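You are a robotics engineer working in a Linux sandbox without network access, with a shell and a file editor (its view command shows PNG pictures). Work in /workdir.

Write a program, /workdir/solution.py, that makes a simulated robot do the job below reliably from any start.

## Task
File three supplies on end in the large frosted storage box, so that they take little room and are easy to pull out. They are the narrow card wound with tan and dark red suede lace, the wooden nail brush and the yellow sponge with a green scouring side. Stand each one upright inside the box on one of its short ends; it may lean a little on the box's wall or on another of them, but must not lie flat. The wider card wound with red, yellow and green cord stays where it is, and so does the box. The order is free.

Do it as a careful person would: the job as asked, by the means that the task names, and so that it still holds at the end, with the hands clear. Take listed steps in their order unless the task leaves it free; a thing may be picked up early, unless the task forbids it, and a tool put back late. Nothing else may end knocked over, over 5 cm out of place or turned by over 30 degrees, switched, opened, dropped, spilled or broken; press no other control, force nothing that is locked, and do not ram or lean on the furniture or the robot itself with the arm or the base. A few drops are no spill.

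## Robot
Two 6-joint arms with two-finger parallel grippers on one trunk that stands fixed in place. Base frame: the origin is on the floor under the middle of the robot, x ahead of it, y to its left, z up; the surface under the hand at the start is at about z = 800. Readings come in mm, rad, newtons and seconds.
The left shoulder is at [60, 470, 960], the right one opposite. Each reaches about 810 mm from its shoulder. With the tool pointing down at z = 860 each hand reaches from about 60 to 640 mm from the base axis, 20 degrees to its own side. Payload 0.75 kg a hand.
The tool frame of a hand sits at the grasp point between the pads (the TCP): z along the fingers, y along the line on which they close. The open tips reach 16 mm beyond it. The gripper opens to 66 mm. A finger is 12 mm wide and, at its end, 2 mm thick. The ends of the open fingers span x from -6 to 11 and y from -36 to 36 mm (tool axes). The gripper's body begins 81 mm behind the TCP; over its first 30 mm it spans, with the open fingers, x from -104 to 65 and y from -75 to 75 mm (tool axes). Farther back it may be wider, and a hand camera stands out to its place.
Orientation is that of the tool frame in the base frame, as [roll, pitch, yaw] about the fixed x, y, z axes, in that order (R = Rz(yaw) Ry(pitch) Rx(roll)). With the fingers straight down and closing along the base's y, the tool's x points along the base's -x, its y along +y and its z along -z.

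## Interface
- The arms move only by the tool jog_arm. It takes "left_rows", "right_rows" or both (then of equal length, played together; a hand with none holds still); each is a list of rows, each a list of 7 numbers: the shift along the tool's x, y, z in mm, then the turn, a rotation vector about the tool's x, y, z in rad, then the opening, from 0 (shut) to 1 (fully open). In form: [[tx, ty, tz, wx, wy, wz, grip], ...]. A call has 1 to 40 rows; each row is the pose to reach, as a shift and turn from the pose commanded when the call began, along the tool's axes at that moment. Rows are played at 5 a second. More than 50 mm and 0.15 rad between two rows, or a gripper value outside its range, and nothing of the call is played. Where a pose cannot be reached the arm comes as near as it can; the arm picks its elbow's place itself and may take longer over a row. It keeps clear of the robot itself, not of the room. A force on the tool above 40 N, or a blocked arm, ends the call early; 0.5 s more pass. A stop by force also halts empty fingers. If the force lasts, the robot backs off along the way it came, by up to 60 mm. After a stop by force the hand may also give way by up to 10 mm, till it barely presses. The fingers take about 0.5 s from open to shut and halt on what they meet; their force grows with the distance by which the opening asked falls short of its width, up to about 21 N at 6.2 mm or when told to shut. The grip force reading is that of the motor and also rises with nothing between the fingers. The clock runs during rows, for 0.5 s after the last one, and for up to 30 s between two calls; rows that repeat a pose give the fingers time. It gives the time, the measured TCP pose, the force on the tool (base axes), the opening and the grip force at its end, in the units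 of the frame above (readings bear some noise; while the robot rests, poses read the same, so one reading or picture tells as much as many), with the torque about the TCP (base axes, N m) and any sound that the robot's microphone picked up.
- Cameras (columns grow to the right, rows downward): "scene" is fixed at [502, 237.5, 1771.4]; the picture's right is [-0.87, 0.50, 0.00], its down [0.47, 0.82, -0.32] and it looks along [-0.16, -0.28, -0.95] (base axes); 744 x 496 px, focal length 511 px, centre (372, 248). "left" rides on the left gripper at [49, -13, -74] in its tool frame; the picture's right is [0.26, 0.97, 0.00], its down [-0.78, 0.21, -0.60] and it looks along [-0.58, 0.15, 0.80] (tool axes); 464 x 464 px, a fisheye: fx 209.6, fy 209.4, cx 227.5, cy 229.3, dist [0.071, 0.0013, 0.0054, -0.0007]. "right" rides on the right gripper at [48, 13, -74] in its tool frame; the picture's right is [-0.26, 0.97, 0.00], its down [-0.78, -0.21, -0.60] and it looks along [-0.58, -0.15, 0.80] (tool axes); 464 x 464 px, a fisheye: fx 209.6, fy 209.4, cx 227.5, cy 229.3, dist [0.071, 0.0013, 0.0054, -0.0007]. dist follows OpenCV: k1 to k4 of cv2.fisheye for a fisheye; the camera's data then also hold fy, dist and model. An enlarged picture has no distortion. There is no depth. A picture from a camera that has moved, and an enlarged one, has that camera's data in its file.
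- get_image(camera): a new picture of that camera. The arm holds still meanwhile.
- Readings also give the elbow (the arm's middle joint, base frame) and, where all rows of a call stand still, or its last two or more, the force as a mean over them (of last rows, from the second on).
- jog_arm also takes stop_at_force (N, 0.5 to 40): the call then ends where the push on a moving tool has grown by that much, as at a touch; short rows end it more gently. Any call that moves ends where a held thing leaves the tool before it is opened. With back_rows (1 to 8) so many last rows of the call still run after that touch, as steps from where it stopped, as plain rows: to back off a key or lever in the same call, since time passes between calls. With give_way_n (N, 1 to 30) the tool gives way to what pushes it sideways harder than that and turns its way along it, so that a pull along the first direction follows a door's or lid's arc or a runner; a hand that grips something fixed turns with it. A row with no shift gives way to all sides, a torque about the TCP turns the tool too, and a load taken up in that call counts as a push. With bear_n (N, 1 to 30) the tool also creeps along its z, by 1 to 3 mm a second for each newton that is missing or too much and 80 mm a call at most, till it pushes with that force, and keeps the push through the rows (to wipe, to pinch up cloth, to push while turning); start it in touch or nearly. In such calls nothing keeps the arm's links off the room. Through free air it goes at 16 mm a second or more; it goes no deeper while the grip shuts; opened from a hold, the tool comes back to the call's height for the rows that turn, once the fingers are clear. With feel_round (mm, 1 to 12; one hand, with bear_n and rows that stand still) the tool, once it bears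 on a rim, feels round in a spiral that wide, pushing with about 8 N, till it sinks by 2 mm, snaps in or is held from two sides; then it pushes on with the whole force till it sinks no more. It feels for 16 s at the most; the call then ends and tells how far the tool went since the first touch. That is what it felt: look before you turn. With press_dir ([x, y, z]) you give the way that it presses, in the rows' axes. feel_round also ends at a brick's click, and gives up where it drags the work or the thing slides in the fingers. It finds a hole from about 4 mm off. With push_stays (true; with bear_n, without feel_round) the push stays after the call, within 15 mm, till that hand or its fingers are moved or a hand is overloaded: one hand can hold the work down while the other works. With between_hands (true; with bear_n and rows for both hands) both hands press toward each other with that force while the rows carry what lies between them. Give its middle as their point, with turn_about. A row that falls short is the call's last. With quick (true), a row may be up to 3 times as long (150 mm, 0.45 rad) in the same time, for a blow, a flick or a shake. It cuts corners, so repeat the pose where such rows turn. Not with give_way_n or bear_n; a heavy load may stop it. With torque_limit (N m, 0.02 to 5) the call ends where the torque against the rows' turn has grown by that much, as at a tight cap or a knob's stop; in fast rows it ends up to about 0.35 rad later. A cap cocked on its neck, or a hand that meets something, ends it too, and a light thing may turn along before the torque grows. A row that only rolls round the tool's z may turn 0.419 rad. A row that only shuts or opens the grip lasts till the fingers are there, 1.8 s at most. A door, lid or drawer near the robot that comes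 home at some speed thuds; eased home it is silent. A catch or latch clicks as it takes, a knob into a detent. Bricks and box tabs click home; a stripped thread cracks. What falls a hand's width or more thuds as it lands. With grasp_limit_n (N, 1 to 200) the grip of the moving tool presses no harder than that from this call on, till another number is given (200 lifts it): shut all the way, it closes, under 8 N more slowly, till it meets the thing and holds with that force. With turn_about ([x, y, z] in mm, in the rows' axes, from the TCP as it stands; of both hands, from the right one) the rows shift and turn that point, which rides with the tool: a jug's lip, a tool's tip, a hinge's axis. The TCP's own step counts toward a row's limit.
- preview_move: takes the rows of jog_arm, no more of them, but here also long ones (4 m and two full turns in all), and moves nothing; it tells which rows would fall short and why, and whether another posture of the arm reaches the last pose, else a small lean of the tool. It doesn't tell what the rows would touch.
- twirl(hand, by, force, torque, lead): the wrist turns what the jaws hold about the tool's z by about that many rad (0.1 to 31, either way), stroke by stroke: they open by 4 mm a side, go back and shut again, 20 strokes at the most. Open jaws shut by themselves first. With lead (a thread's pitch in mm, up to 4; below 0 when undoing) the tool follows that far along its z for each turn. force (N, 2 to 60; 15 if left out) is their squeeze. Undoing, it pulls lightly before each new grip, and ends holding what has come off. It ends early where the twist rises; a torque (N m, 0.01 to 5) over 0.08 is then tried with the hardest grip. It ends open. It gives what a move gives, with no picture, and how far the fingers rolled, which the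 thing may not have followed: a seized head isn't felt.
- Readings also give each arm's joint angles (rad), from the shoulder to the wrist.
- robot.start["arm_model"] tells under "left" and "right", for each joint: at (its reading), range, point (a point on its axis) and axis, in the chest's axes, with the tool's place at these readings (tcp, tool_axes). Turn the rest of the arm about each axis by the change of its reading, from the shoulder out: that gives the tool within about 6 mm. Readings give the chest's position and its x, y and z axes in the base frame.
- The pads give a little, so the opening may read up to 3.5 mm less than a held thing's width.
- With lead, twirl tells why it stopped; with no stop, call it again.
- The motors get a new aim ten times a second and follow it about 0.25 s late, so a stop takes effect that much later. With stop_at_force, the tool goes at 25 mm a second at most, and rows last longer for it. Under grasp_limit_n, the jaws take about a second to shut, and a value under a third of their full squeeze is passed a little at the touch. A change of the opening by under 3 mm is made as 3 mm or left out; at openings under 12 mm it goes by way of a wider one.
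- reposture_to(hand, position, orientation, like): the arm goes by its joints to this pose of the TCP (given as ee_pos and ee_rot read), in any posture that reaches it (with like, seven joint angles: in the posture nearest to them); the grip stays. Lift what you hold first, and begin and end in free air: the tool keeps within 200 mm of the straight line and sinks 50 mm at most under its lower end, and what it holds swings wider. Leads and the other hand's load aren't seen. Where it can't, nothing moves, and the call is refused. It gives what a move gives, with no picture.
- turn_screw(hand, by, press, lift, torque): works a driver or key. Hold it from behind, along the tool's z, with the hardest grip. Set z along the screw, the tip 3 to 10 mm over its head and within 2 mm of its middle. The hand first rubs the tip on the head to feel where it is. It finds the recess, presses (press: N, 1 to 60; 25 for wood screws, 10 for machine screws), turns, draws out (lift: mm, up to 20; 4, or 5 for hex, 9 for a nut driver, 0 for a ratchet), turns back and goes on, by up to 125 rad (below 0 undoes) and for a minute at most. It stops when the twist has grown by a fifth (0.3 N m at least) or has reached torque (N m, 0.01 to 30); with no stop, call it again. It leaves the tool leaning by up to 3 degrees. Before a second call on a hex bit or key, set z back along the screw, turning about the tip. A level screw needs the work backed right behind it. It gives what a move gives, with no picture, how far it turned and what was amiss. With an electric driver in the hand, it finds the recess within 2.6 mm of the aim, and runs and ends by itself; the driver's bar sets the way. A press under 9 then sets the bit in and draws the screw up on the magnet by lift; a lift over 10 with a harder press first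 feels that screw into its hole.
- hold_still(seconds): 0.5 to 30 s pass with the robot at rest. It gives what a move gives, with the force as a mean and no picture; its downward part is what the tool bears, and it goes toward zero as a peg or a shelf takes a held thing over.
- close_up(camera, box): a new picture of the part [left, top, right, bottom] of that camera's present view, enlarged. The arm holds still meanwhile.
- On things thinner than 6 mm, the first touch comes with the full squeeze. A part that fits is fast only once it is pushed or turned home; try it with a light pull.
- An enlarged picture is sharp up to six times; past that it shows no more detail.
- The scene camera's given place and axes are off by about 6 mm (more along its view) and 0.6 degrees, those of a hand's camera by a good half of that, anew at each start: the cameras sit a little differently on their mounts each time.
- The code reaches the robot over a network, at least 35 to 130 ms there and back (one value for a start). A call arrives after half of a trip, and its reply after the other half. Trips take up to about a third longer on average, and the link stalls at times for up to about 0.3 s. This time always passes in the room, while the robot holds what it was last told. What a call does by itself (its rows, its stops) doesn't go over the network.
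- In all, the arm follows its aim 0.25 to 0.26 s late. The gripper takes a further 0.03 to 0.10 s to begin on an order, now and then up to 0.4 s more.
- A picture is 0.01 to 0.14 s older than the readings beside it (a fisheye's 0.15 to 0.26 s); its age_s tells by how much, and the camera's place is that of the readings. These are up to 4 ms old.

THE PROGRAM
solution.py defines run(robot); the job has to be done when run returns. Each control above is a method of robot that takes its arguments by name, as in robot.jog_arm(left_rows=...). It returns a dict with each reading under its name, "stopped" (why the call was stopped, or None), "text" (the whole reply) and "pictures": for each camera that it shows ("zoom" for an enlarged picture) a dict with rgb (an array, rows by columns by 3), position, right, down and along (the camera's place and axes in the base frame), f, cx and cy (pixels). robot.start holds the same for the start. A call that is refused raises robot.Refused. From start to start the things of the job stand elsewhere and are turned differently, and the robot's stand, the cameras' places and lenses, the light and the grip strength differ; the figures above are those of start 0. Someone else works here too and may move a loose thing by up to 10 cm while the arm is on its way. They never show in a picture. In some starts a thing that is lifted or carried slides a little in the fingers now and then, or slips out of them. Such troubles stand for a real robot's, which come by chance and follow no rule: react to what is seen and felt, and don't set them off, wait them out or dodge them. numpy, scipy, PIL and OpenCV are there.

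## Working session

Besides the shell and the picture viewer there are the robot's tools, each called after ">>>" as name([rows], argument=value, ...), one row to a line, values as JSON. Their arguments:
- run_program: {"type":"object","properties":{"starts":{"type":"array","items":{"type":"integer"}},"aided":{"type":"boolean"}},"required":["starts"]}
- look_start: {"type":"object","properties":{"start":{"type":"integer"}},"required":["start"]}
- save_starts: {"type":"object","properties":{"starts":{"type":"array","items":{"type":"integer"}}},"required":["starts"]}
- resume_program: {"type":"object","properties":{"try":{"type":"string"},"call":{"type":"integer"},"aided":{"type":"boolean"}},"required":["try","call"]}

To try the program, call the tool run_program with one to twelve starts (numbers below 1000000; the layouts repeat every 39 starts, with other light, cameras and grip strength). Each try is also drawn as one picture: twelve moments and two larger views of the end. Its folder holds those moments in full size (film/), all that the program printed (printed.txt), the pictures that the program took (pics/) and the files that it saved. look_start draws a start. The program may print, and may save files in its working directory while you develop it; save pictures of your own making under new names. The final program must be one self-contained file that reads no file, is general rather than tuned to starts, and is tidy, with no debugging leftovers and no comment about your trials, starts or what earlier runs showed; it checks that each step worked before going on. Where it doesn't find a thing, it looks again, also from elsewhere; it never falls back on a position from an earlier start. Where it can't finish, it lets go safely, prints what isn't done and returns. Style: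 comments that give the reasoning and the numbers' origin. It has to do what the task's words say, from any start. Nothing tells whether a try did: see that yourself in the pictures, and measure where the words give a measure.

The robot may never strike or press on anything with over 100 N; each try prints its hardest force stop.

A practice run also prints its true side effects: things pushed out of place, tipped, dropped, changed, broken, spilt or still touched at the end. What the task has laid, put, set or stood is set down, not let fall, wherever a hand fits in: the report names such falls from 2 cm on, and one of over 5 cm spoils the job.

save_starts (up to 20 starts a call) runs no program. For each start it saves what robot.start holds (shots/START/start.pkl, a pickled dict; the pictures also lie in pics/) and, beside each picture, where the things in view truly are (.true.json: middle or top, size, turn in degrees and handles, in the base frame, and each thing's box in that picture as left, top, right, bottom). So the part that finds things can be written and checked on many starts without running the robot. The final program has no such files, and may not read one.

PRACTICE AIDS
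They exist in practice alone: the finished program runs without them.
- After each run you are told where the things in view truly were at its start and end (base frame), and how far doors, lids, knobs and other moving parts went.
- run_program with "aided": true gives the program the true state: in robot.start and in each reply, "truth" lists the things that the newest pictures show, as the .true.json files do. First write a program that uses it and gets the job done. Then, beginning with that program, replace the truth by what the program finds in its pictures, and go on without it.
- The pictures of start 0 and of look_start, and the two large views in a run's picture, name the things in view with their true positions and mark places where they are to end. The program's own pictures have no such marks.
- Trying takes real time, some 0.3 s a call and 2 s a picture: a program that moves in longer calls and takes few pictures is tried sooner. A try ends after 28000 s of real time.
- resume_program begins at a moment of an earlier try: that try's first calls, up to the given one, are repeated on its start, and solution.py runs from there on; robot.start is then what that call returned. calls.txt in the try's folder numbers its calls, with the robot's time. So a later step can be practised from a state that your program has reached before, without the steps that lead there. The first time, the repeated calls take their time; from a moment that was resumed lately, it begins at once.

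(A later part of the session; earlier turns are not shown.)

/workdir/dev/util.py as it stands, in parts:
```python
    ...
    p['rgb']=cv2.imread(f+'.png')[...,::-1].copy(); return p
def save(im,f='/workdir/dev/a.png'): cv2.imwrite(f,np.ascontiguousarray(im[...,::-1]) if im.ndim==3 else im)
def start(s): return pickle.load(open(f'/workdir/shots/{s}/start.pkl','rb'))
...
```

>>> run_program(starts=[100,101,102,103,104,105,106,107,108,109,110,111], aided=false)

```text
start 100: the program ran to its end; ended at 455 s after 238 calls; force stops 0; side effects: none; picture: runs/036_start100/film.png
truly, at the start (base frame, mm): suede lace card middle [324.0, 145.0, 812.0], turned 160.0 degrees; frosted storage box top [368.0, -167.0, 803.0], turned -100.0 degrees; nail brush middle [295.0, 348.0, 817.0], turned 108.0 degrees; sponge middle [428.0, 328.0, 816.0]; frosted storage box middle [368.0, -167.0, 852.0], turned -100.0 degrees; polishing cloth middle [618.0, 160.0, 813.0], its own corners [[680.0, 145.0, 811.0], [662.0, 206.0, 815.0], [549.0, 193.0, 811.0], [571.0, 111.0, 811.0]], 46% lying open; rouge cloth middle [624.0, 165.0, 813.0], its own corners [[689.0, 152.0, 813.0], [670.0, 206.0, 813.0], [561.0, 177.0, 814.0], [575.0, 122.0, 813.0]], 100% lying open; clear cord bag middle [701.0, 48.0, 822.0]; leather cord card middle [730.0, 66.0, 817.0], turned -90.0 degrees; ring dish middle [590.0, 600.0, 808.0], turned -90.0 degrees; silver chain spool middle [731.0, 168.0, 829.0], turned -90.0 degrees
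truly, at the end (base frame, mm): suede lace card middle [384.0, -313.0, 857.0], turned 170.0 degrees; frosted storage box top [368.0, -167.0, 803.0], turned -100.0 degrees; nail brush middle [311.0, -293.0, 850.0], turned 80.0 degrees; sponge middle [384.0, -255.0, 851.0]; frosted storage box middle [368.0, -167.0, 852.0], turned -100.0 degrees; polishing cloth middle [618.0, 160.0, 813.0], its own corners [[680.0, 145.0, 811.0], [662.0, 206.0, 815.0], [549.0, 193.0, 811.0], [571.0, 111.0, 811.0]], 46% lying open; rouge cloth middle [624.0, 165.0, 813.0], its own corners [[689.0, 152.0, 813.0], [670.0, 206.0, 813.0], [561.0, 177.0, 814.0], [575.0, 122.0, 813.0]], 100% lying open; coil winder crank middle [703.0, -320.0, 903.0], turned to 0.0 degrees (shut 0.0, open 360.0); gold chain spool middle [724.0, 249.0, 834.0], turned -90.0 degrees; copper wire reel middle [734.0, -270.0, 848.0], turned to 0.0 degrees (shut 0.0, open 360.0); silver chain spool middle [731.0, 168.0, 829.0], turned -90.0 degrees; clear cord bag middle [701.0, 48.0, 822.0]
truly, parts that move: spray bottle trigger turns from 0 (shut) to 20 (open) degrees: -0 at the start, -0 to -0 on the way, -0 at the end; coil winder crank turns from 0 (shut) to 360 (open) degrees: 0 at the start, 0 to 0 on the way, 0 at the end; copper wire reel turns from 0 (shut) to 360 (open) degrees: 0 at the start, 0 to 0 on the way, 0 at the end; punch guide turns from 0 (shut) to 100 (open) degrees: -0 at the start, -0 to -0 on the way, -0 at the end; punch case lid turns from 0 (shut) to 105 (open) degrees: -0 at the start, -0 to -0 on the way, -0 at the end
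sponge: stopped in row 6 (right hand): the held thing left the tool; the commanded pose is now the measured one
nail brush: the left hand does not see it where it should be
suede lace card: stands in the box
sponge: stands in the box
nail brush: stands in the box

start 101: the program ran to its end; ended at 323 s after 169 calls; force stops 0; side effects: none; picture: runs/036_start101/film.png
truly, at the start (base frame, mm): suede lace card middle [454.0, 76.0, 812.0], turned 7.0 degrees; frosted storage box top [361.0, -280.0, 803.0], turned 88.0 degrees; nail brush middle [259.0, 265.0, 817.0], turned -81.0 degrees; sponge middle [454.0, 353.0, 816.0]; frosted storage box middle [361.0, -280.0, 852.0], turned 88.0 degrees; copper ring middle [572.0, 495.0, 807.0], turned -90.0 degrees; ring dish middle [590.0, 500.0, 808.0], turned -90.0 degrees; gold ring middle [606.0, 486.0, 807.0], turned -90.0 degrees; silver ring middle [598.0, 518.0, 807.0], turned -90.0 degrees; brass bangle middle [700.0, 465.0, 808.0], turned -90.0 degrees; polishing cloth middle [618.0, 60.0, 813.0], its own corners [[680.0, 45.0, 811.0], [662.0, 106.0, 815.0], [549.0, 93.0, 811.0], [571.0, 11.0, 811.0]], 46% lying open; rouge cloth middle [624.0, 65.0, 813.0], its own corners [[689.0, 52.0, 813.0], [670.0, 106.0, 813.0], [561.0, 77.0, 814.0], [575.0, 22.0, 813.0]], 100% lying open; silver display tray middle [595.0, 635.0, 804.0], turned -86.0 degrees; gold chain spool middle [724.0, 149.0, 834.0], turned -90.0 degrees
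truly, at the end (base frame, mm): suede lace card middle [397.0, -423.0, 857.0], turned 177.0 degrees; frosted storage box top [361.0, -280.0, 803.0], turned 88.0 degrees; nail brush middle [321.0, -413.0, 850.0], turned 88.0 degrees; sponge middle [396.0, -367.0, 851.0]; frosted storage box middle [361.0, -280.0, 852.0], turned 88.0 degrees; polishing cloth middle [618.0, 60.0, 813.0], its own corners [[680.0, 45.0, 811.0], [662.0, 106.0, 815.0], [549.0, 93.0, 811.0], [571.0, 11.0, 811.0]], 46% lying open; rouge cloth middle [624.0, 65.0, 813.0], its own corners [[689.0, 52.0, 813.0], [670.0, 106.0, 813.0], [561.0, 77.0, 814.0], [575.0, 22.0, 813.0]], 100% lying open; coil winder crank middle [703.0, -420.0, 903.0], turned to 0.0 degrees (shut 0.0, open 360.0); copper ring middle [572.0, 495.0, 807.0], turned -90.0 degrees; gold chain spool middle [724.0, 149.0, 834.0], turned -90.0 degrees; gold ring middle [606.0, 486.0, 807.0], turned -90.0 degrees; ring dish middle [590.0, 500.0, 808.0], turned -90.0 degrees; copper wire reel middle [734.0, -370.0, 848.0], turned to 0.0 degrees (shut 0.0, open 360.0); silver ring middle [598.0, 518.0, 807.0], turned -90.0 degrees
truly, parts that move: spray bottle trigger turns from 0 (shut) to 20 (open) degrees: -0 at the start, -0 to -0 on the way, -0 at the end; copper wire reel turns from 0 (shut) to 360 (open) degrees: 0 at the start, 0 to 0 on the way, 0 at the end; coil winder crank turns from 0 (shut) to 360 (open) degrees: 0 at the start, 0 to 0 on the way, 0 at the end; punch case lid turns from 0 (shut) to 105 (open) degrees: -0 at the start, -0 to -0 on the way, -0 at the end; ultrasonic cleaner start key slides from 0 (shut) to 2 (open) mm: -0 at the start, -0 to -0 on the way, -0 at the end
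suede lace card: stands in the box
sponge: stands in the box
nail brush: stands in the box

start 102: the program ran to its end; ended at 388 s after 202 calls; force stops 0; side effects: none; picture: runs/036_start102/film.png
truly, at the start (base frame, mm): suede lace card middle [480.0, -25.0, 812.0], turned 58.0 degrees; frosted storage box top [385.0, -267.0, 803.0], turned 94.0 degrees; nail brush middle [424.0, 358.0, 817.0], turned 145.0 degrees; sponge middle [379.0, 219.0, 816.0]; frosted storage box middle [385.0, -267.0, 852.0], turned 94.0 degrees; polishing cloth middle [668.0, 60.0, 813.0], its own corners [[730.0, 45.0, 811.0], [712.0, 106.0, 815.0], [599.0, 93.0, 811.0], [621.0, 11.0, 811.0]], 46% lying open; rouge cloth middle [674.0, 65.0, 813.0], its own corners [[739.0, 52.0, 813.0], [720.0, 106.0, 813.0], [611.0, 77.0, 814.0], [625.0, 22.0, 813.0]], 100% lying open
truly, at the end (base frame, mm): suede lace card middle [437.0, -405.0, 857.0], turned -177.0 degrees; frosted storage box top [385.0, -267.0, 803.0], turned 94.0 degrees; nail brush middle [359.0, -405.0, 850.0], turned -86.0 degrees; sponge middle [432.0, -349.0, 851.0]; frosted storage box middle [385.0, -267.0, 852.0], turned 94.0 degrees; polishing cloth middle [668.0, 60.0, 813.0], its own corners [[730.0, 45.0, 811.0], [712.0, 106.0, 815.0], [599.0, 93.0, 811.0], [621.0, 11.0, 811.0]], 46% lying open; rouge cloth middle [674.0, 65.0, 813.0], its own corners [[739.0, 52.0, 813.0], [720.0, 106.0, 813.0], [611.0, 77.0, 814.0], [625.0, 22.0, 813.0]], 100% lying open; coil winder crank middle [753.0, -420.0, 903.0], turned to 0.0 degrees (shut 0.0, open 360.0)
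truly, parts that move: spray bottle trigger turns from 0 (shut) to 20 (open) degrees: -0 at the start, -0 to -0 on the way, -0 at the end; coil winder crank turns from 0 (shut) to 360 (open) degrees: 0 at the start, 0 to 0 on the way, 0 at the end; copper wire reel turns from 0 (shut) to 360 (open) degrees: 0 at the start, 0 to 0 on the way, 0 at the end; punch case lid turns from 0 (shut) to 105 (open) degrees: -0 at the start, -0 to -0 on the way, -0 at the end; punch guide turns from 0 (shut) to 100 (open) degrees: -0 at the start, -0 to -0 on the way, -0 at the end; ultrasonic cleaner start key slides from 0 (shut) to 2 (open) mm: -0 at the start, -0 to -0 on the way, -0 at the end
suede lace card: stands in the box
sponge: stands in the box
nail brush: stands in the box

start 103: the program ran to its end; ended at 320 s after 174 calls; force stops 0; side effects: none; picture: runs/036_start103/film.png
truly, at the start (base frame, mm): suede lace card middle [415.0, 141.0, 812.0], turned 128.0 degrees; frosted storage box top [362.0, -162.0, 803.0], turned -65.0 degrees; nail brush middle [274.0, 278.0, 817.0], turned 72.0 degrees; sponge middle [416.0, 429.0, 816.0]; frosted storage box middle [362.0, -162.0, 852.0], turned -65.0 degrees; copper ring middle [572.0, 545.0, 807.0], turned -90.0 degrees; ring dish middle [590.0, 550.0, 808.0], turned -90.0 degrees; gold ring middle [606.0, 536.0, 807.0], turned -90.0 degrees; silver ring middle [598.0, 568.0, 807.0], turned -90.0 degrees; polishing cloth middle [618.0, 110.0, 813.0], its own corners [[680.0, 95.0, 811.0], [662.0, 156.0, 815.0], [549.0, 143.0, 811.0], [571.0, 61.0, 811.0]], 46% lying open; rouge cloth middle [624.0, 115.0, 813.0], its own corners [[689.0, 102.0, 813.0], [670.0, 156.0, 813.0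], [561.0, 127.0, 814.0], [575.0, 72.0, 813.0]], 100% lying open; silver display tray middle [595.0, 685.0, 804.0], turned -86.0 degrees; brass bangle middle [700.0, 515.0, 808.0], turned -90.0 degrees; clear cord bag middle [701.0, -2.0, 822.0]
truly, at the end (base frame, mm): suede lace card middle [459.0, -274.0, 857.0], turned -156.0 degrees; frosted storage box top [362.0, -162.0, 803.0], turned -65.0 degrees; nail brush middle [387.0, -298.0, 850.0], turned 115.0 degrees; sponge middle [433.0, -225.0, 851.0]; frosted storage box middle [362.0, -162.0, 852.0], turned -65.0 degrees; polishing cloth middle [618.0, 110.0, 813.0], its own corners [[680.0, 95.0, 811.0], [662.0, 156.0, 815.0], [549.0, 143.0, 811.0], [571.0, 61.0, 811.0]], 46% lying open; rouge cloth middle [624.0, 115.0, 813.0], its own corners [[689.0, 102.0, 813.0], [670.0, 156.0, 813.0], [561.0, 127.0, 814.0], [575.0, 72.0, 813.0]], 100% lying open; gold chain spool middle [724.0, 199.0, 834.0], turned -90.0 degrees; coil winder crank middle [703.0, -370.0, 903.0], turned to 0.0 degrees (shut 0.0, open 360.0); clear cord bag middle [701.0, -2.0, 822.0]; silver chain spool middle [731.0, 118.0, 829.0], turned -90.0 degrees; copper wire reel middle [734.0, -320.0, 848.0], turned to 0.0 degrees (shut 0.0, open 360.0); copper ring middle [572.0, 545.0, 807.0], turned -90.0 degrees
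truly, parts that move: spray bottle trigger turns from 0 (shut) to 20 (open) degrees: -0 at the start, -0 to -0 on the way, -0 at the end; coil winder crank turns from 0 (shut) to 360 (open) degrees: 0 at the start, 0 to 0 on the way, 0 at the end; copper wire reel turns from 0 (shut) to 360 (open) degrees: 0 at the start, 0 to 0 on the way, 0 at the end; punch case lid turns from 0 (shut) to 105 (open) degrees: -0 at the start, -0 to -0 on the way, -0 at the end; punch guide turns from 0 (shut) to 100 (open) degrees: -0 at the start, -0 to -0 on the way, -0 at the end; ultrasonic cleaner start key slides from 0 (shut) to 2 (open) mm: -0 at the start, -0 to -0 on the way, -0 at the end
suede lace card: stands in the box
sponge: stands in the box
nail brush: stands in the box

start 104: the program ran to its end; ended at 330 s after 178 calls; force stops 0; side effects: none; picture: runs/036_start104/film.png
truly, at the start (base frame, mm): suede lace card middle [336.0, 87.0, 812.0], turned 83.0 degrees; frosted storage box top [322.0, -177.0, 803.0], turned -86.0 degrees; nail brush middle [396.0, 209.0, 817.0], turned 34.0 degrees; sponge middle [378.0, 362.0, 816.0]; frosted storage box middle [322.0, -177.0, 852.0], turned -86.0 degrees; polishing cloth middle [618.0, 60.0, 813.0], its own corners [[680.0, 45.0, 811.0], [662.0, 106.0, 815.0], [549.0, 93.0, 811.0], [571.0, 11.0, 811.0]], 46% lying open; rouge cloth middle [624.0, 65.0, 813.0], its own corners [[689.0, 52.0, 813.0], [670.0, 106.0, 813.0], [561.0, 77.0, 814.0], [575.0, 22.0, 813.0]], 100% lying open; copper ring middle [572.0, 495.0, 807.0], turned -90.0 degrees; ring dish middle [590.0, 500.0, 808.0], turned -90.0 degrees; gold ring middle [606.0, 486.0, 807.0], turned -90.0 degrees; silver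 ring middle [598.0, 518.0, 807.0], turned -90.0 degrees; clear cord bag middle [701.0, -52.0, 822.0]; leather cord card middle [730.0, -35.0, 817.0], turned -90.0 degrees; silver chain spool middle [731.0, 68.0, 829.0], turned -90.0 degrees; gold chain spool middle [724.0, 149.0, 834.0], turned -90.0 degrees; brass bangle middle [700.0, 465.0, 808.0], turned -90.0 degrees
truly, at the end (base frame, mm): suede lace card middle [374.0, -315.0, 857.0], turned -176.0 degrees; frosted storage box top [322.0, -177.0, 803.0], turned -86.0 degrees; nail brush middle [295.0, -312.0, 850.0], turned 94.0 degrees; sponge middle [364.0, -261.0, 851.0]; frosted storage box middle [322.0, -177.0, 852.0], turned -86.0 degrees; polishing cloth middle [618.0, 60.0, 813.0], its own corners [[680.0, 45.0, 811.0], [662.0, 106.0, 815.0], [549.0, 93.0, 811.0], [571.0, 11.0, 811.0]], 46% lying open; rouge cloth middle [624.0, 65.0, 813.0], its own corners [[689.0, 52.0, 813.0], [670.0, 106.0, 813.0], [561.0, 77.0, 814.0], [575.0, 22.0, 813.0]], 100% lying open; copper ring middle [572.0, 495.0, 807.0], turned -90.0 degrees; gold ring middle [606.0, 486.0, 807.0], turned -90.0 degrees; gold chain spool middle [724.0, 149.0, 834.0], turned -90.0 degrees; ring dish middle [590.0, 500.0, 808.0], turned -90.0 degrees; silver ring middle [598.0, 518.0, 807.0], turned -90.0 degrees; silver chain spool middle [731.0, 68.0, 829.0], turned -90.0 degrees
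truly, parts that move: spray bottle trigger turns from 0 (shut) to 20 (open) degrees: -0 at the start, -0 to -0 on the way, -0 at the end; coil winder crank turns from 0 (shut) to 360 (open) degrees: 0 at the start, 0 to 0 on the way, 0 at the end; copper wire reel turns from 0 (shut) to 360 (open) degrees: 0 at the start, 0 to 0 on the way, 0 at the end; ultrasonic cleaner start key slides from 0 (shut) to 2 (open) mm: -0 at the start, -0 to -0 on the way, -0 at the end
suede lace card: stands in the box
sponge: stands in the box
nail brush: stands in the box

start 105: the program ran to its end; ended at 333 s after 170 calls; force stops 0; side effects: none; picture: runs/036_start105/film.png
truly, at the start (base frame, mm): suede lace card middle [391.0, 89.0, 812.0], turned -41.0 degrees; frosted storage box top [387.0, -170.0, 803.0], turned -97.0 degrees; nail brush middle [383.0, 244.0, 817.0], turned -140.0 degrees; sponge middle [355.0, 393.0, 816.0]; frosted storage box middle [387.0, -170.0, 852.0], turned -97.0 degrees; polishing cloth middle [618.0, 110.0, 813.0], its own corners [[680.0, 95.0, 811.0], [662.0, 156.0, 815.0], [549.0, 143.0, 811.0], [571.0, 61.0, 811.0]], 46% lying open
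truly, at the end (base frame, mm): suede lace card middle [411.0, -315.0, 857.0], turned 173.0 degrees; frosted storage box top [387.0, -170.0, 803.0], turned -97.0 degrees; nail brush middle [336.0, -299.0, 850.0], turned -97.0 degrees; sponge middle [415.0, -257.0, 851.0]; frosted storage box middle [387.0, -170.0, 852.0], turned -97.0 degrees; polishing cloth middle [618.0, 110.0, 813.0], its own corners [[680.0, 95.0, 811.0], [662.0, 156.0, 815.0], [549.0, 143.0, 811.0], [571.0, 61.0, 811.0]], 46% lying open; coil winder crank middle [703.0, -370.0, 903.0], turned to 0.0 degrees (shut 0.0, open 360.0); clear cord bag middle [701.0, -2.0, 822.0]; copper wire reel middle [734.0, -320.0, 848.0], turned to 0.0 degrees (shut 0.0, open 360.0)
truly, parts that move: spray bottle trigger turns from 0 (shut) to 20 (open) degrees: -0 at the start, -0 to -0 on the way, -0 at the end; coil winder crank turns from 0 (shut) to 360 (open) degrees: 0 at the start, 0 to 0 on the way, 0 at the end; copper wire reel turns from 0 (shut) to 360 (open) degrees: 0 at the start, 0 to 0 on the way, 0 at the end; punch guide turns from 0 (shut) to 100 (open) degrees: -0 at the start, -0 to -0 on the way, -0 at the end; punch case lid turns from 0 (shut) to 105 (open) degrees: -0 at the start, -0 to -0 on the way, -0 at the end
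suede lace card: stands in the box
sponge: stands in the box
nail brush: stands in the box

start 106: the program ran to its end; ended at 628 s after 265 calls; force stops 0; side effects: none; picture: runs/036_start106/film.png
truly, at the start (base frame, mm): suede lace card middle [431.0, 48.0, 812.0], turned 76.0 degrees; frosted storage box top [353.0, -289.0, 803.0], turned -95.0 degrees; nail brush middle [310.0, 201.0, 817.0], turned 83.0 degrees; sponge middle [467.0, 332.0, 816.0]; frosted storage box middle [353.0, -289.0, 852.0], turned -95.0 degrees; polishing cloth middle [618.0, 60.0, 813.0], its own corners [[680.0, 45.0, 811.0], [662.0, 106.0, 815.0], [549.0, 93.0, 811.0], [571.0, 11.0, 811.0]], 46% lying open; rouge cloth middle [624.0, 65.0, 813.0], its own corners [[689.0, 52.0, 813.0], [670.0, 106.0, 813.0], [561.0, 77.0, 814.0], [575.0, 22.0, 813.0]], 100% lying open
truly, at the end (base frame, mm): suede lace card middle [383.0, -434.0, 857.0], turned 175.0 degrees; frosted storage box top [353.0, -289.0, 803.0], turned -95.0 degrees; nail brush middle [308.0, -420.0, 850.0], turned -95.0 degrees; sponge middle [382.0, -380.0, 851.0]; frosted storage box middle [353.0, -289.0, 852.0], turned -95.0 degrees; polishing cloth middle [618.0, 60.0, 813.0], its own corners [[680.0, 45.0, 811.0], [662.0, 106.0, 815.0], [549.0, 93.0, 811.0], [571.0, 11.0, 811.0]], 46% lying open; rouge cloth middle [624.0, 65.0, 813.0], its own corners [[689.0, 52.0, 813.0], [670.0, 106.0, 813.0], [561.0, 77.0, 814.0], [575.0, 22.0, 813.0]], 100% lying open; coil winder crank middle [703.0, -420.0, 903.0], turned to 0.0 degrees (shut 0.0, open 360.0); gold chain spool middle [724.0, 149.0, 834.0], turned -90.0 degrees; ring dish middle [590.0, 500.0, 808.0], turned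 -90.0 degrees; copper wire reel middle [734.0, -370.0, 848.0], turned to 0.0 degrees (shut 0.0, open 360.0); silver chain spool middle [731.0, 68.0, 829.0], turned -90.0 degrees
truly, parts that move: spray bottle trigger turns from 0 (shut) to 20 (open) degrees: -0 at the start, -0 to -0 on the way, -0 at the end; coil winder crank turns from 0 (shut) to 360 (open) degrees: 0 at the start, 0 to 0 on the way, 0 at the end; copper wire reel turns from 0 (shut) to 360 (open) degrees: 0 at the start, 0 to 0 on the way, 0 at the end; punch case lid turns from 0 (shut) to 105 (open) degrees: -0 at the start, -0 to -0 on the way, -0 at the end; ultrasonic cleaner start key slides from 0 (shut) to 2 (open) mm: -0 at the start, -0 to -0 on the way, -0 at the end
nail brush: the left hand does not see it where it should be
suede lace card: stands in the box
sponge: stands in the box
nail brush: stands in the box

start 107: the program ran to its end; ended at 671 s after 328 calls; force stops 0; side effects: none; picture: runs/036_start107/film.png
truly, at the start (base frame, mm): suede lace card middle [451.0, 187.0, 812.0], turned -176.0 degrees; frosted storage box top [338.0, -235.0, 803.0], turned 72.0 degrees; nail brush middle [271.0, 215.0, 817.0], turned -73.0 degrees; sponge middle [338.0, 338.0, 816.0]; frosted storage box middle [338.0, -235.0, 852.0], turned 72.0 degrees; polishing cloth middle [618.0, 110.0, 813.0], its own corners [[680.0, 95.0, 811.0], [662.0, 156.0, 815.0], [549.0, 143.0, 811.0], [571.0, 61.0, 811.0]], 46% lying open; rouge cloth middle [624.0, 115.0, 813.0], its own corners [[689.0, 102.0, 813.0], [670.0, 156.0, 813.0], [561.0, 127.0, 814.0], [575.0, 72.0, 813.0]], 100% lying open; clear cord bag middle [701.0, -2.0, 822.0]; leather cord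 card middle [730.0, 15.0, 817.0], turned -90.0 degrees; copper ring middle [572.0, 545.0, 807.0], turned -90.0 degrees; ring dish middle [590.0, 550.0, 808.0], turned -90.0 degrees; gold ring middle [606.0, 536.0, 807.0], turned -90.0 degrees; silver chain spool middle [731.0, 118.0, 829.0], turned -90.0 degrees
truly, at the end (base frame, mm): suede lace card middle [339.0, -383.0, 857.0], turned 161.0 degrees; frosted storage box top [338.0, -235.0, 803.0], turned 72.0 degrees; nail brush middle [263.0, -354.0, 851.0], turned 72.0 degrees; sponge middle [347.0, -328.0, 851.0]; frosted storage box middle [338.0, -235.0, 852.0], turned 72.0 degrees; polishing cloth middle [618.0, 110.0, 813.0], its own corners [[680.0, 95.0, 811.0], [662.0, 156.0, 815.0], [549.0, 143.0, 811.0], [571.0, 61.0, 811.0]], 46% lying open; rouge cloth middle [624.0, 115.0, 813.0], its own corners [[689.0, 102.0, 813.0], [670.0, 156.0, 813.0], [561.0, 127.0, 814.0], [575.0, 72.0, 813.0]], 100% lying open; gold chain spool middle [724.0, 199.0, 834.0], turned -90.0 degrees; silver chain spool middle [731.0, 118.0, 829.0], turned -90.0 degrees; copper wire reel middle [734.0, -320.0, 848.0], turned to 0.0 degrees (shut 0.0, open 360.0)
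truly, parts that move: spray bottle trigger turns from 0 (shut) to 20 (open) degrees: -0 at the start, -0 to -0 on the way, -0 at the end; coil winder crank turns from 0 (shut) to 360 (open) degrees: 0 at the start, 0 to 0 on the way, 0 at the end; copper wire reel turns from 0 (shut) to 360 (open) degrees: 0 at the start, 0 to 0 on the way, 0 at the end; punch case lid turns from 0 (shut) to 105 (open) degrees: -0 at the start, -0 to -0 on the way, -0 at the end; punch guide turns from 0 (shut) to 100 (open) degrees: -0 at the start, -0 to -0 on the way, -0 at the end
suede lace card: stopped in row 7 (left hand): the held thing left the tool; the commanded pose is now the measured one
suede lace card: stopped in row 5 (left hand): the held thing left the tool; the commanded pose is now the measured one
nail brush: stopped in row 6 (left hand): the held thing left the tool; the commanded pose is now the measured one
nail brush: stopped in row 5 (left hand): the held thing left the tool; the commanded pose is now the measured one
suede lace card: stands in the box
sponge: stands in the box
nail brush: stands in the box

start 108: the program ran to its end; ended at 449 s after 223 calls; force stops 0; side effects: none; picture: runs/036_start108/film.png
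truly, at the start (base frame, mm): suede lace card middle [308.0, 153.0, 812.0], turned -74.0 degrees; frosted storage box top [357.0, -259.0, 803.0], turned -64.0 degrees; nail brush middle [304.0, 418.0, 817.0], turned -77.0 degrees; sponge middle [407.0, 373.0, 816.0]; frosted storage box middle [357.0, -259.0, 852.0], turned -64.0 degrees; copper ring middle [572.0, 545.0, 807.0], turned -90.0 degrees; ring dish middle [590.0, 550.0, 808.0], turned -90.0 degrees; polishing cloth middle [618.0, 110.0, 813.0], its own corners [[680.0, 95.0, 811.0], [662.0, 156.0, 815.0], [549.0, 143.0, 811.0], [571.0, 61.0, 811.0]], 46% lying open; gold ring middle [606.0, 536.0, 807.0], turned -90.0 degrees; silver ring middle [598.0, 568.0, 807.0], turned -90.0 degrees; brass bangle middle [700.0, 515.0, 808.0], turned -90.0 degrees; silver display tray middle [595.0, 685.0, 804.0], turned -86.0 degrees; clear cord bag middle [701.0, -2.0, 822.0]
truly, at the end (base frame, mm): suede lace card middle [456.0, -367.0, 857.0], turned -155.0 degrees; frosted storage box top [357.0, -259.0, 803.0], turned -63.0 degrees; nail brush middle [387.0, -395.0, 850.0], turned -63.0 degrees; sponge middle [428.0, -316.0, 851.0]; frosted storage box middle [357.0, -259.0, 852.0], turned -63.0 degrees; polishing cloth middle [618.0, 110.0, 813.0], its own corners [[680.0, 95.0, 811.0], [662.0, 156.0, 815.0], [549.0, 143.0, 811.0], [571.0, 61.0, 811.0]], 46% lying open; coil winder crank middle [703.0, -370.0, 903.0], turned to 0.0 degrees (shut 0.0, open 360.0); copper wire reel middle [734.0, -320.0, 848.0], turned to 0.0 degrees (shut 0.0, open 360.0); copper ring middle [572.0, 545.0, 807.0], turned -90.0 degrees; gold ring middle [606.0, 536.0, 807.0], turned -90.0 degrees
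truly, parts that move: spray bottle trigger turns from 0 (shut) to 20 (open) degrees: -0 at the start, -0 to -0 on the way, -0 at the end; coil winder crank turns from 0 (shut) to 360 (open) degrees: 0 at the start, 0 to 0 on the way, 0 at the end; copper wire reel turns from 0 (shut) to 360 (open) degrees: 0 at the start, 0 to 0 on the way, 0 at the end; punch guide turns from 0 (shut) to 100 (open) degrees: -0 at the start, -0 to -0 on the way, -0 at the end; hole press ram slides from 0 (shut) to 28 (open) mm: 0 at the start, 0 to 0 on the way, 0 at the end; hole press lever turns from 0 (shut) to 123 (open) degrees: -0 at the start, -0 to -0 on the way, -0 at the end
suede lace card: stopped in row 7 (left hand): the held thing left the tool; the commanded pose is now the measured one
nail brush: stopped in row 4 (left hand): the held thing left the tool; the commanded pose is now the measured one
suede lace card: stands in the box
sponge: stands in the box
nail brush: stands in the box

start 109: the program ran to its end; ended at 327 s after 165 calls; force stops 0; side effects: none; picture: runs/036_start109/film.png
truly, at the start (base frame, mm): suede lace card middle [295.0, 128.0, 812.0], turned -26.0 degrees; frosted storage box top [336.0, -146.0, 803.0], turned 96.0 degrees; nail brush middle [289.0, 381.0, 817.0], turned -138.0 degrees; sponge middle [433.0, 263.0, 816.0]; frosted storage box middle [336.0, -146.0, 852.0], turned 96.0 degrees; polishing cloth middle [618.0, 110.0, 813.0], its own corners [[680.0, 95.0, 811.0], [662.0, 156.0, 815.0], [549.0, 143.0, 811.0], [571.0, 61.0, 811.0]], 46% lying open; rouge cloth middle [624.0, 115.0, 813.0], its own corners [[689.0, 102.0, 813.0], [670.0, 156.0, 813.0], [561.0, 127.0, 814.0], [575.0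, 72.0, 813.0]], 100% lying open; copper ring middle [572.0, 545.0, 807.0], turned -90.0 degrees; ring dish middle [590.0, 550.0, 808.0], turned -90.0 degrees; clear cord bag middle [701.0, -2.0, 822.0]; leather cord card middle [730.0, 15.0, 817.0], turned -90.0 degrees; silver chain spool middle [731.0, 118.0, 829.0], turned -90.0 degrees; silver display tray middle [595.0, 685.0, 804.0], turned -86.0 degrees
truly, at the end (base frame, mm): suede lace card middle [398.0, -282.0, 857.0], turned -173.0 degrees; frosted storage box top [336.0, -146.0, 803.0], turned 97.0 degrees; nail brush middle [316.0, -283.0, 850.0], turned -84.0 degrees; sponge middle [381.0, -224.0, 851.0]; frosted storage box middle [336.0, -146.0, 852.0], turned 97.0 degrees; polishing cloth middle [618.0, 110.0, 813.0], its own corners [[680.0, 95.0, 811.0], [662.0, 156.0, 815.0], [549.0, 143.0, 811.0], [571.0, 61.0, 811.0]], 46% lying open; rouge cloth middle [624.0, 115.0, 813.0], its own corners [[689.0, 102.0, 813.0], [670.0, 156.0, 813.0], [561.0, 127.0, 814.0], [575.0, 72.0, 813.0]], 100% lying open; gold chain spool middle [724.0, 199.0, 834.0], turned -90.0 degrees; silver chain spool middle [731.0, 118.0, 829.0], turned -90.0 degrees; clear cord bag middle [701.0, -2.0, 822.0]; coil winder crank middle [703.0, -370.0, 903.0], turned to 0.0 degrees (shut 0.0, open 360.0)
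truly, parts that move: spray bottle trigger turns from 0 (shut) to 20 (open) degrees: -0 at the start, -0 to -0 on the way, -0 at the end; coil winder crank turns from 0 (shut) to 360 (open) degrees: 0 at the start, 0 to 0 on the way, 0 at the end; copper wire reel turns from 0 (shut) to 360 (open) degrees: 0 at the start, 0 to 0 on the way, 0 at the end
suede lace card: stands in the box
sponge: stands in the box
nail brush: stands in the box

start 110: the program ran to its end; ended at 388 s after 202 calls; force stops 0; side effects: none; picture: runs/036_start110/film.png
truly, at the start (base frame, mm): suede lace card middle [415.0, 175.0, 812.0], turned -85.0 degrees; frosted storage box top [400.0, -158.0, 803.0], turned -85.0 degrees; nail brush middle [351.0, 375.0, 817.0], turned 54.0 degrees; sponge middle [452.0, 441.0, 816.0]; frosted storage box middle [400.0, -158.0, 852.0], turned -85.0 degrees; ring dish middle [590.0, 600.0, 808.0], turned -90.0 degrees; polishing cloth middle [618.0, 160.0, 813.0], its own corners [[680.0, 145.0, 811.0], [662.0, 206.0, 815.0], [549.0, 193.0, 811.0], [571.0, 111.0, 811.0]], 46% lying open; rouge cloth middle [624.0, 165.0, 813.0], its own corners [[690.0, 152.0, 813.0], [670.0, 206.0, 813.0], [561.0, 177.0, 814.0], [575.0, 122.0, 813.0]], 100% lying open; clear cord bag middle [701.0, 48.0, 822.0]
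truly, at the end (base frame, mm): suede lace card middle [449.0, -295.0, 857.0], turned -175.0 degrees; frosted storage box top [400.0, -158.0, 803.0], turned -85.0 degrees; nail brush middle [379.0, -296.0, 850.0], turned 95.0 degrees; sponge middle [446.0, -239.0, 851.0]; frosted storage box middle [400.0, -158.0, 852.0], turned -85.0 degrees; polishing cloth middle [618.0, 160.0, 813.0], its own corners [[680.0, 145.0, 811.0], [662.0, 206.0, 815.0], [549.0, 193.0, 811.0], [571.0, 111.0, 811.0]], 46% lying open; rouge cloth middle [624.0, 165.0, 813.0], its own corners [[690.0, 152.0, 813.0], [670.0, 206.0, 813.0], [561.0, 177.0, 814.0], [575.0, 122.0, 813.0]], 100% lying open; coil winder crank middle [703.0, -320.0, 903.0], turned to 0.0 degrees (shut 0.0, open 360.0); copper wire reel middle [734.0, -270.0, 848.0], turned to 0.0 degrees (shut 0.0, open 360.0); gold chain spool middle [724.0, 249.0, 834.0], turned -90.0 degrees; silver chain spool middle [731.0, 168.0, 829.0], turned -90.0 degrees; clear cord bag middle [701.0, 48.0, 822.0]; leather cord card middle [730.0, 65.0, 817.0], turned -90.0 degrees
truly, parts that move: spray bottle trigger turns from 0 (shut) to 20 (open) degrees: -0 at the start, -0 to -0 on the way, -0 at the end; coil winder crank turns from 0 (shut) to 360 (open) degrees: 0 at the start, 0 to 0 on the way, 0 at the end; copper wire reel turns from 0 (shut) to 360 (open) degrees: 0 at the start, 0 to 0 on the way, 0 at the end; hole press ram slides from 0 (shut) to 28 (open) mm: 0 at the start, 0 to 0 on the way, 0 at the end; punch case lid turns from 0 (shut) to 105 (open) degrees: -0 at the start, -0 to -0 on the way, -0 at the end; punch guide turns from 0 (shut) to 100 (open) degrees: -0 at the start, -0 to -0 on the way, -0 at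 the end; ultrasonic cleaner start key slides from 0 (shut) to 2 (open) mm: -0 at the start, -0 to -0 on the way, -0 at the end
suede lace card: it is not in the left fingers
suede lace card: stands in the box
sponge: stands in the box
nail brush: stands in the box

start 111: the program ran to its end; ended at 298 s after 157 calls; force stops 0; side effects: none; picture: runs/036_start111/film.png
truly, at the start (base frame, mm): suede lace card middle [286.0, 96.0, 812.0], turned 116.0 degrees; frosted storage box top [390.0, -275.0, 803.0], turned -102.0 degrees; nail brush middle [342.0, 214.0, 817.0], turned 2.0 degrees; sponge middle [425.0, 363.0, 816.0]; frosted storage box middle [390.0, -275.0, 852.0], turned -102.0 degrees; copper ring middle [572.0, 495.0, 807.0], turned -90.0 degrees; gold ring middle [606.0, 486.0, 807.0], turned -90.0 degrees; ring dish middle [590.0, 500.0, 808.0], turned -90.0 degrees; silver ring middle [598.0, 518.0, 807.0], turned -90.0 degrees; polishing cloth middle [618.0, 60.0, 813.0], its own corners [[680.0, 45.0, 811.0], [662.0, 106.0, 815.0], [549.0, 93.0, 811.0], [571.0, 11.0, 811.0]], 46% lying open; rouge cloth middle [624.0, 65.0, 813.0], its own corners [[689.0, 52.0, 813.0], [670.0, 106.0, 813.0], [561.0, 77.0, 814.0], [575.0, 22.0, 813.0]], 100% lying open; gold chain spool middle [724.0, 149.0, 834.0], turned -90.0 degrees; brass bangle middle [700.0, 465.0, 808.0], turned -90.0 degrees; silver chain spool middle [731.0, 68.0, 829.0], turned -90.0 degrees
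truly, at the end (base frame, mm): suede lace card middle [400.0, -422.0, 857.0], turned 167.0 degrees; frosted storage box top [390.0, -275.0, 803.0], turned -102.0 degrees; nail brush middle [326.0, -399.0, 850.0], turned 78.0 degrees; sponge middle [413.0, -364.0, 852.0]; frosted storage box middle [390.0, -275.0, 852.0], turned -102.0 degrees; polishing cloth middle [618.0, 60.0, 813.0], its own corners [[680.0, 45.0, 811.0], [662.0, 106.0, 815.0], [549.0, 93.0, 811.0], [571.0, 11.0, 811.0]], 46% lying open; rouge cloth middle [624.0, 65.0, 813.0], its own corners [[689.0, 52.0, 813.0], [670.0, 106.0, 813.0], [561.0, 77.0, 814.0], [575.0, 22.0, 813.0]], 100% lying open; coil winder crank middle [703.0, -420.0, 903.0], turned to 0.0 degrees (shut 0.0, open 360.0); copper ring middle [572.0, 495.0, 807.0], turned -90.0 degrees; copper wire reel middle [734.0, -370.0, 848.0], turned to 0.0 degrees (shut 0.0, open 360.0); gold chain spool middle [724.0, 149.0, 834.0], turned -90.0 degrees; gold ring middle [606.0, 486.0, 807.0], turned -90.0 degrees; ring dish middle [590.0, 500.0, 808.0], turned -90.0 degrees; silver ring middle [598.0, 518.0, 807.0], turned -90.0 degrees; clear cord bag middle [701.0, -52.0, 822.0]; silver chain spool middle [731.0, 68.0, 829.0], turned -90.0 degrees
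truly, parts that move: spray bottle trigger turns from 0 (shut) to 20 (open) degrees: -0 at the start, -0 to -0 on the way, -0 at the end; coil winder crank turns from 0 (shut) to 360 (open) degrees: 0 at the start, 0 to 0 on the way, 0 at the end; copper wire reel turns from 0 (shut) to 360 (open) degrees: 0 at the start, 0 to 0 on the way, 0 at the end; ultrasonic cleaner start key slides from 0 (shut) to 2 (open) mm: -0 at the start, -0 to -0 on the way, -0 at the end; punch guide turns from 0 (shut) to 100 (open) degrees: -0 at the start, -0 to -0 on the way, -0 at the end
suede lace card: stands in the box
sponge: stands in the box
nail brush: stands in the box
```

View /workdir/runs/036_start100/film.png

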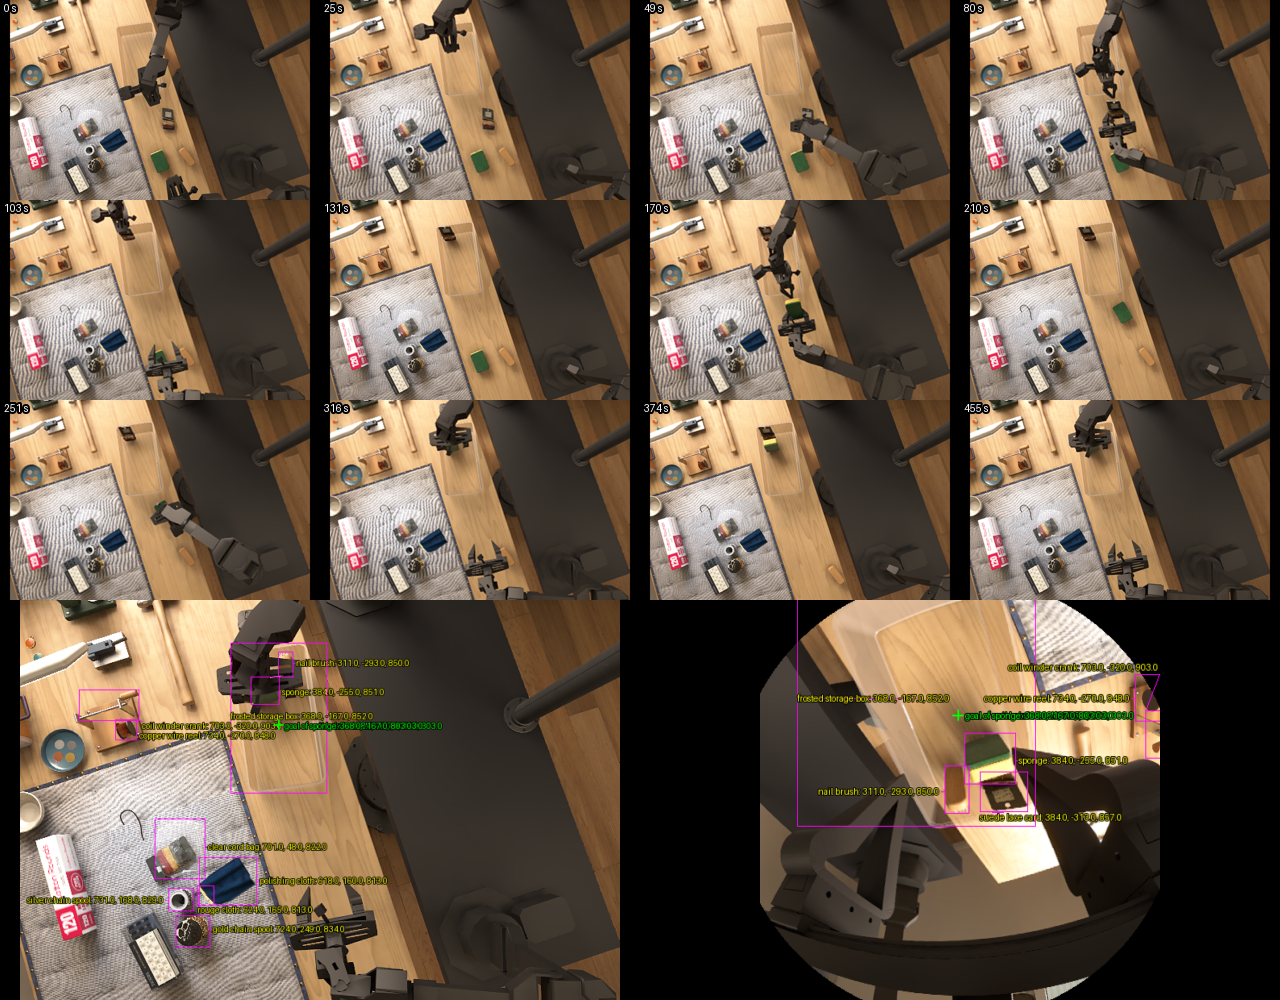

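```bash
cd /workdir/runs; sed -n 78,125p 036_start100/calls.txt | tr '\n' ';'; echo; ls 036_start100/pics | grep png | tr '\n' ' '; echo; awk '{t=$2; if (t-p>6) print $0, t-p; p=t}' 036_start106/calls.txt | tr '\n' ';'; echo;  ls 036_start106/pics | grep png | tr '\n' ' '
```

```text
78 156.2 s jog_arm;79 156.3 s get_image;80 158.3 s jog_arm;81 161.5 s jog_arm;82 161.6 s get_image;83 169.6 s jog_arm;84 170.8 s jog_arm;85 172.8 s jog_arm;86 173.8 s jog_arm;87 174.9 s jog_arm;88 178.9 s jog_arm;89 180.6 s jog_arm;90 182.4 s jog_arm;91 182.5 s get_image;92 185.1 s jog_arm;93 186.5 s jog_arm;94 188.0 s jog_arm;95 189.4 s jog_arm;96 191.0 s jog_arm;97 192.4 s jog_arm;98 196.7 s jog_arm;99 198.3 s jog_arm;100 200.1 s jog_arm;101 201.7 s jog_arm;102 209.8 s jog_arm;103 209.9 s get_image;104 210.9 s close_up;105 216.6 s jog_arm;106 216.7 s get_image;107 223.6 s jog_arm;108 223.7 s get_image;109 225.5 s close_up;110 232.8 s jog_arm;111 234.6 s jog_arm;112 234.7 s get_image;113 237.0 s jog_arm;114 239.1 s jog_arm;115 240.1 s jog_arm;116 240.2 s get_image;117 241.3 s jog_arm;118 242.3 s jog_arm;119 242.4 s get_image;120 244.1 s jog_arm;121 245.5 s jog_arm;122 247.3 s jog_arm;123 249.1 s jog_arm;124 251.2 s jog_arm;125 253.2 s jog_arm;
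000_left.png 000_right.png 000_scene.png 002_left.png 008_right.png 009_scene.png 010_zoom.png 013_right.png 014_right.png 017_scene.png 018_zoom.png 022_left.png 026_left.png 028_left.png 034_left.png 038_left.png 042_right.png 044_right.png 053_left.png 059_right.png 062_right.png 076_right.png 080_scene.png 081_zoom.png 085_left.png 088_left.png 091_left.png 099_left.png 102_left.png 113_left.png 127_scene.png 128_zoom.png 130_right.png 133_scene.png 134_zoom.png 137_left.png 142_left.png 145_left.png 153_left.png 157_left.png 166_left.png 171_right.png 174_right.png 193_right.png 196_scene.png 197_zoom.png 200_left.png 203_left.png 216_scene.png 217_zoom.png 219_right.png 221_scene.png 222_zoom.png 225_left.png 229_left.png 231_left.png 236_left.png 240_left.png 248_left.png 252_right.png 255_right.png 273_right.png 
3 13.0 s jog_arm 7.7;12 36.9 s jog_arm 9.8;27 68.3 s jog_arm 8.7;84 171.5 s jog_arm 8.3;126 267.6 s jog_arm 9.6;131 293.9 s get_image 18.4;132 310.5 s jog_arm 16.6;158 367.2 s close_up 7.3;159 373.9 s close_up 6.7;160 380.1 s close_up 6.2;161 390.0 s jog_arm 9.9;166 408.6 s jog_arm 10.7;170 419.3 s jog_arm 7.9;171 428.1 s jog_arm 8.8;175 445.5 s jog_arm 11;180 460.9 s jog_arm 8.5;183 468.6 s jog_arm 6.7;184 480.3 s jog_arm 11.7;189 496.0 s jog_arm 7.2;217 548.5 s jog_arm 10;231 573.7 s jog_arm 8.3;233 581.8 s jog_arm 8;
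000_left.png 000_right.png 000_scene.png 003_left.png 006_right.png 007_scene.png 008_zoom.png 011_right.png 013_scene.png 014_zoom.png 018_left.png 023_left.png 028_left.png 033_left.png 037_right.png 039_right.png 048_left.png 054_right.png 057_right.png 077_right.png 081_scene.png 082_zoom.png 086_left.png 090_left.png 099_left.png 103_left.png 112_left.png 116_right.png 120_right.png 138_right.png 141_scene.png 142_zoom.png 143_zoom.png 144_zoom.png 145_zoom.png 146_zoom.png 147_zoom.png 149_zoom.png 150_zoom.png 151_zoom.png 155_right.png 159_scene.png 163_right.png 182_scene.png 183_zoom.png 184_zoom.png 185_zoom.png 186_zoom.png 187_zoom.png 188_zoom.png 189_zoom.png 191_zoom.png 192_zoom.png 196_right.png 201_left.png 207_right.png 212_right.png 218_left.png 222_left.png 228_left.png 231_left.png 244_scene.png 245_zoom.png 247_right.png 249_scene.png 250_zoom.png 251_zoom.png 252_zoom.png 253_zoom.png 254_zoom.png 257_left.png 260_left.png 263_left.png 268_left.png 271_left.png 282_left.png 286_right.png 289_right.png 306_right.png 
```

```bash
cd /workdir/runs; python3 - <<'EOF'
import cv2,numpy as np
def g(fs,cols,s):
    ims=[]
    for f in fs:
        im=cv2.imread(f); h,w=im.shape[:2]; k=s/max(h,w); im=cv2.resize(im,None,fx=k,fy=k,interpolation=cv2.INTER_AREA); o=np.zeros((s,s,3),np.uint8); o[:im.shape[0],:im.shape[1]]=im[:s,:s]
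        cv2.putText(o,f.split('/')[0][-3:]+' '+f.split('/')[-1][:-4],(4,16),0,.5,(0,0,255),2); ims.append(o)
    while len(ims)%cols: ims.append(ims[0]*0)
    cv2.imwrite('/workdir/dev/a.png',np.vstack([np.hstack(ims[i:i+cols]) for i in range(0,len(ims),cols)]))
g(['036_start100/pics/'+n+'.png' for n in ('102_left','113_left','166_left')]+['036_start106/pics/'+n+'.png' for n in ('141_scene','142_zoom','155_right','163_right','182_scene','183_zoom','231_left','249_scene','254_zoom')],4,400)
EOF
```

```text
(no output)
```

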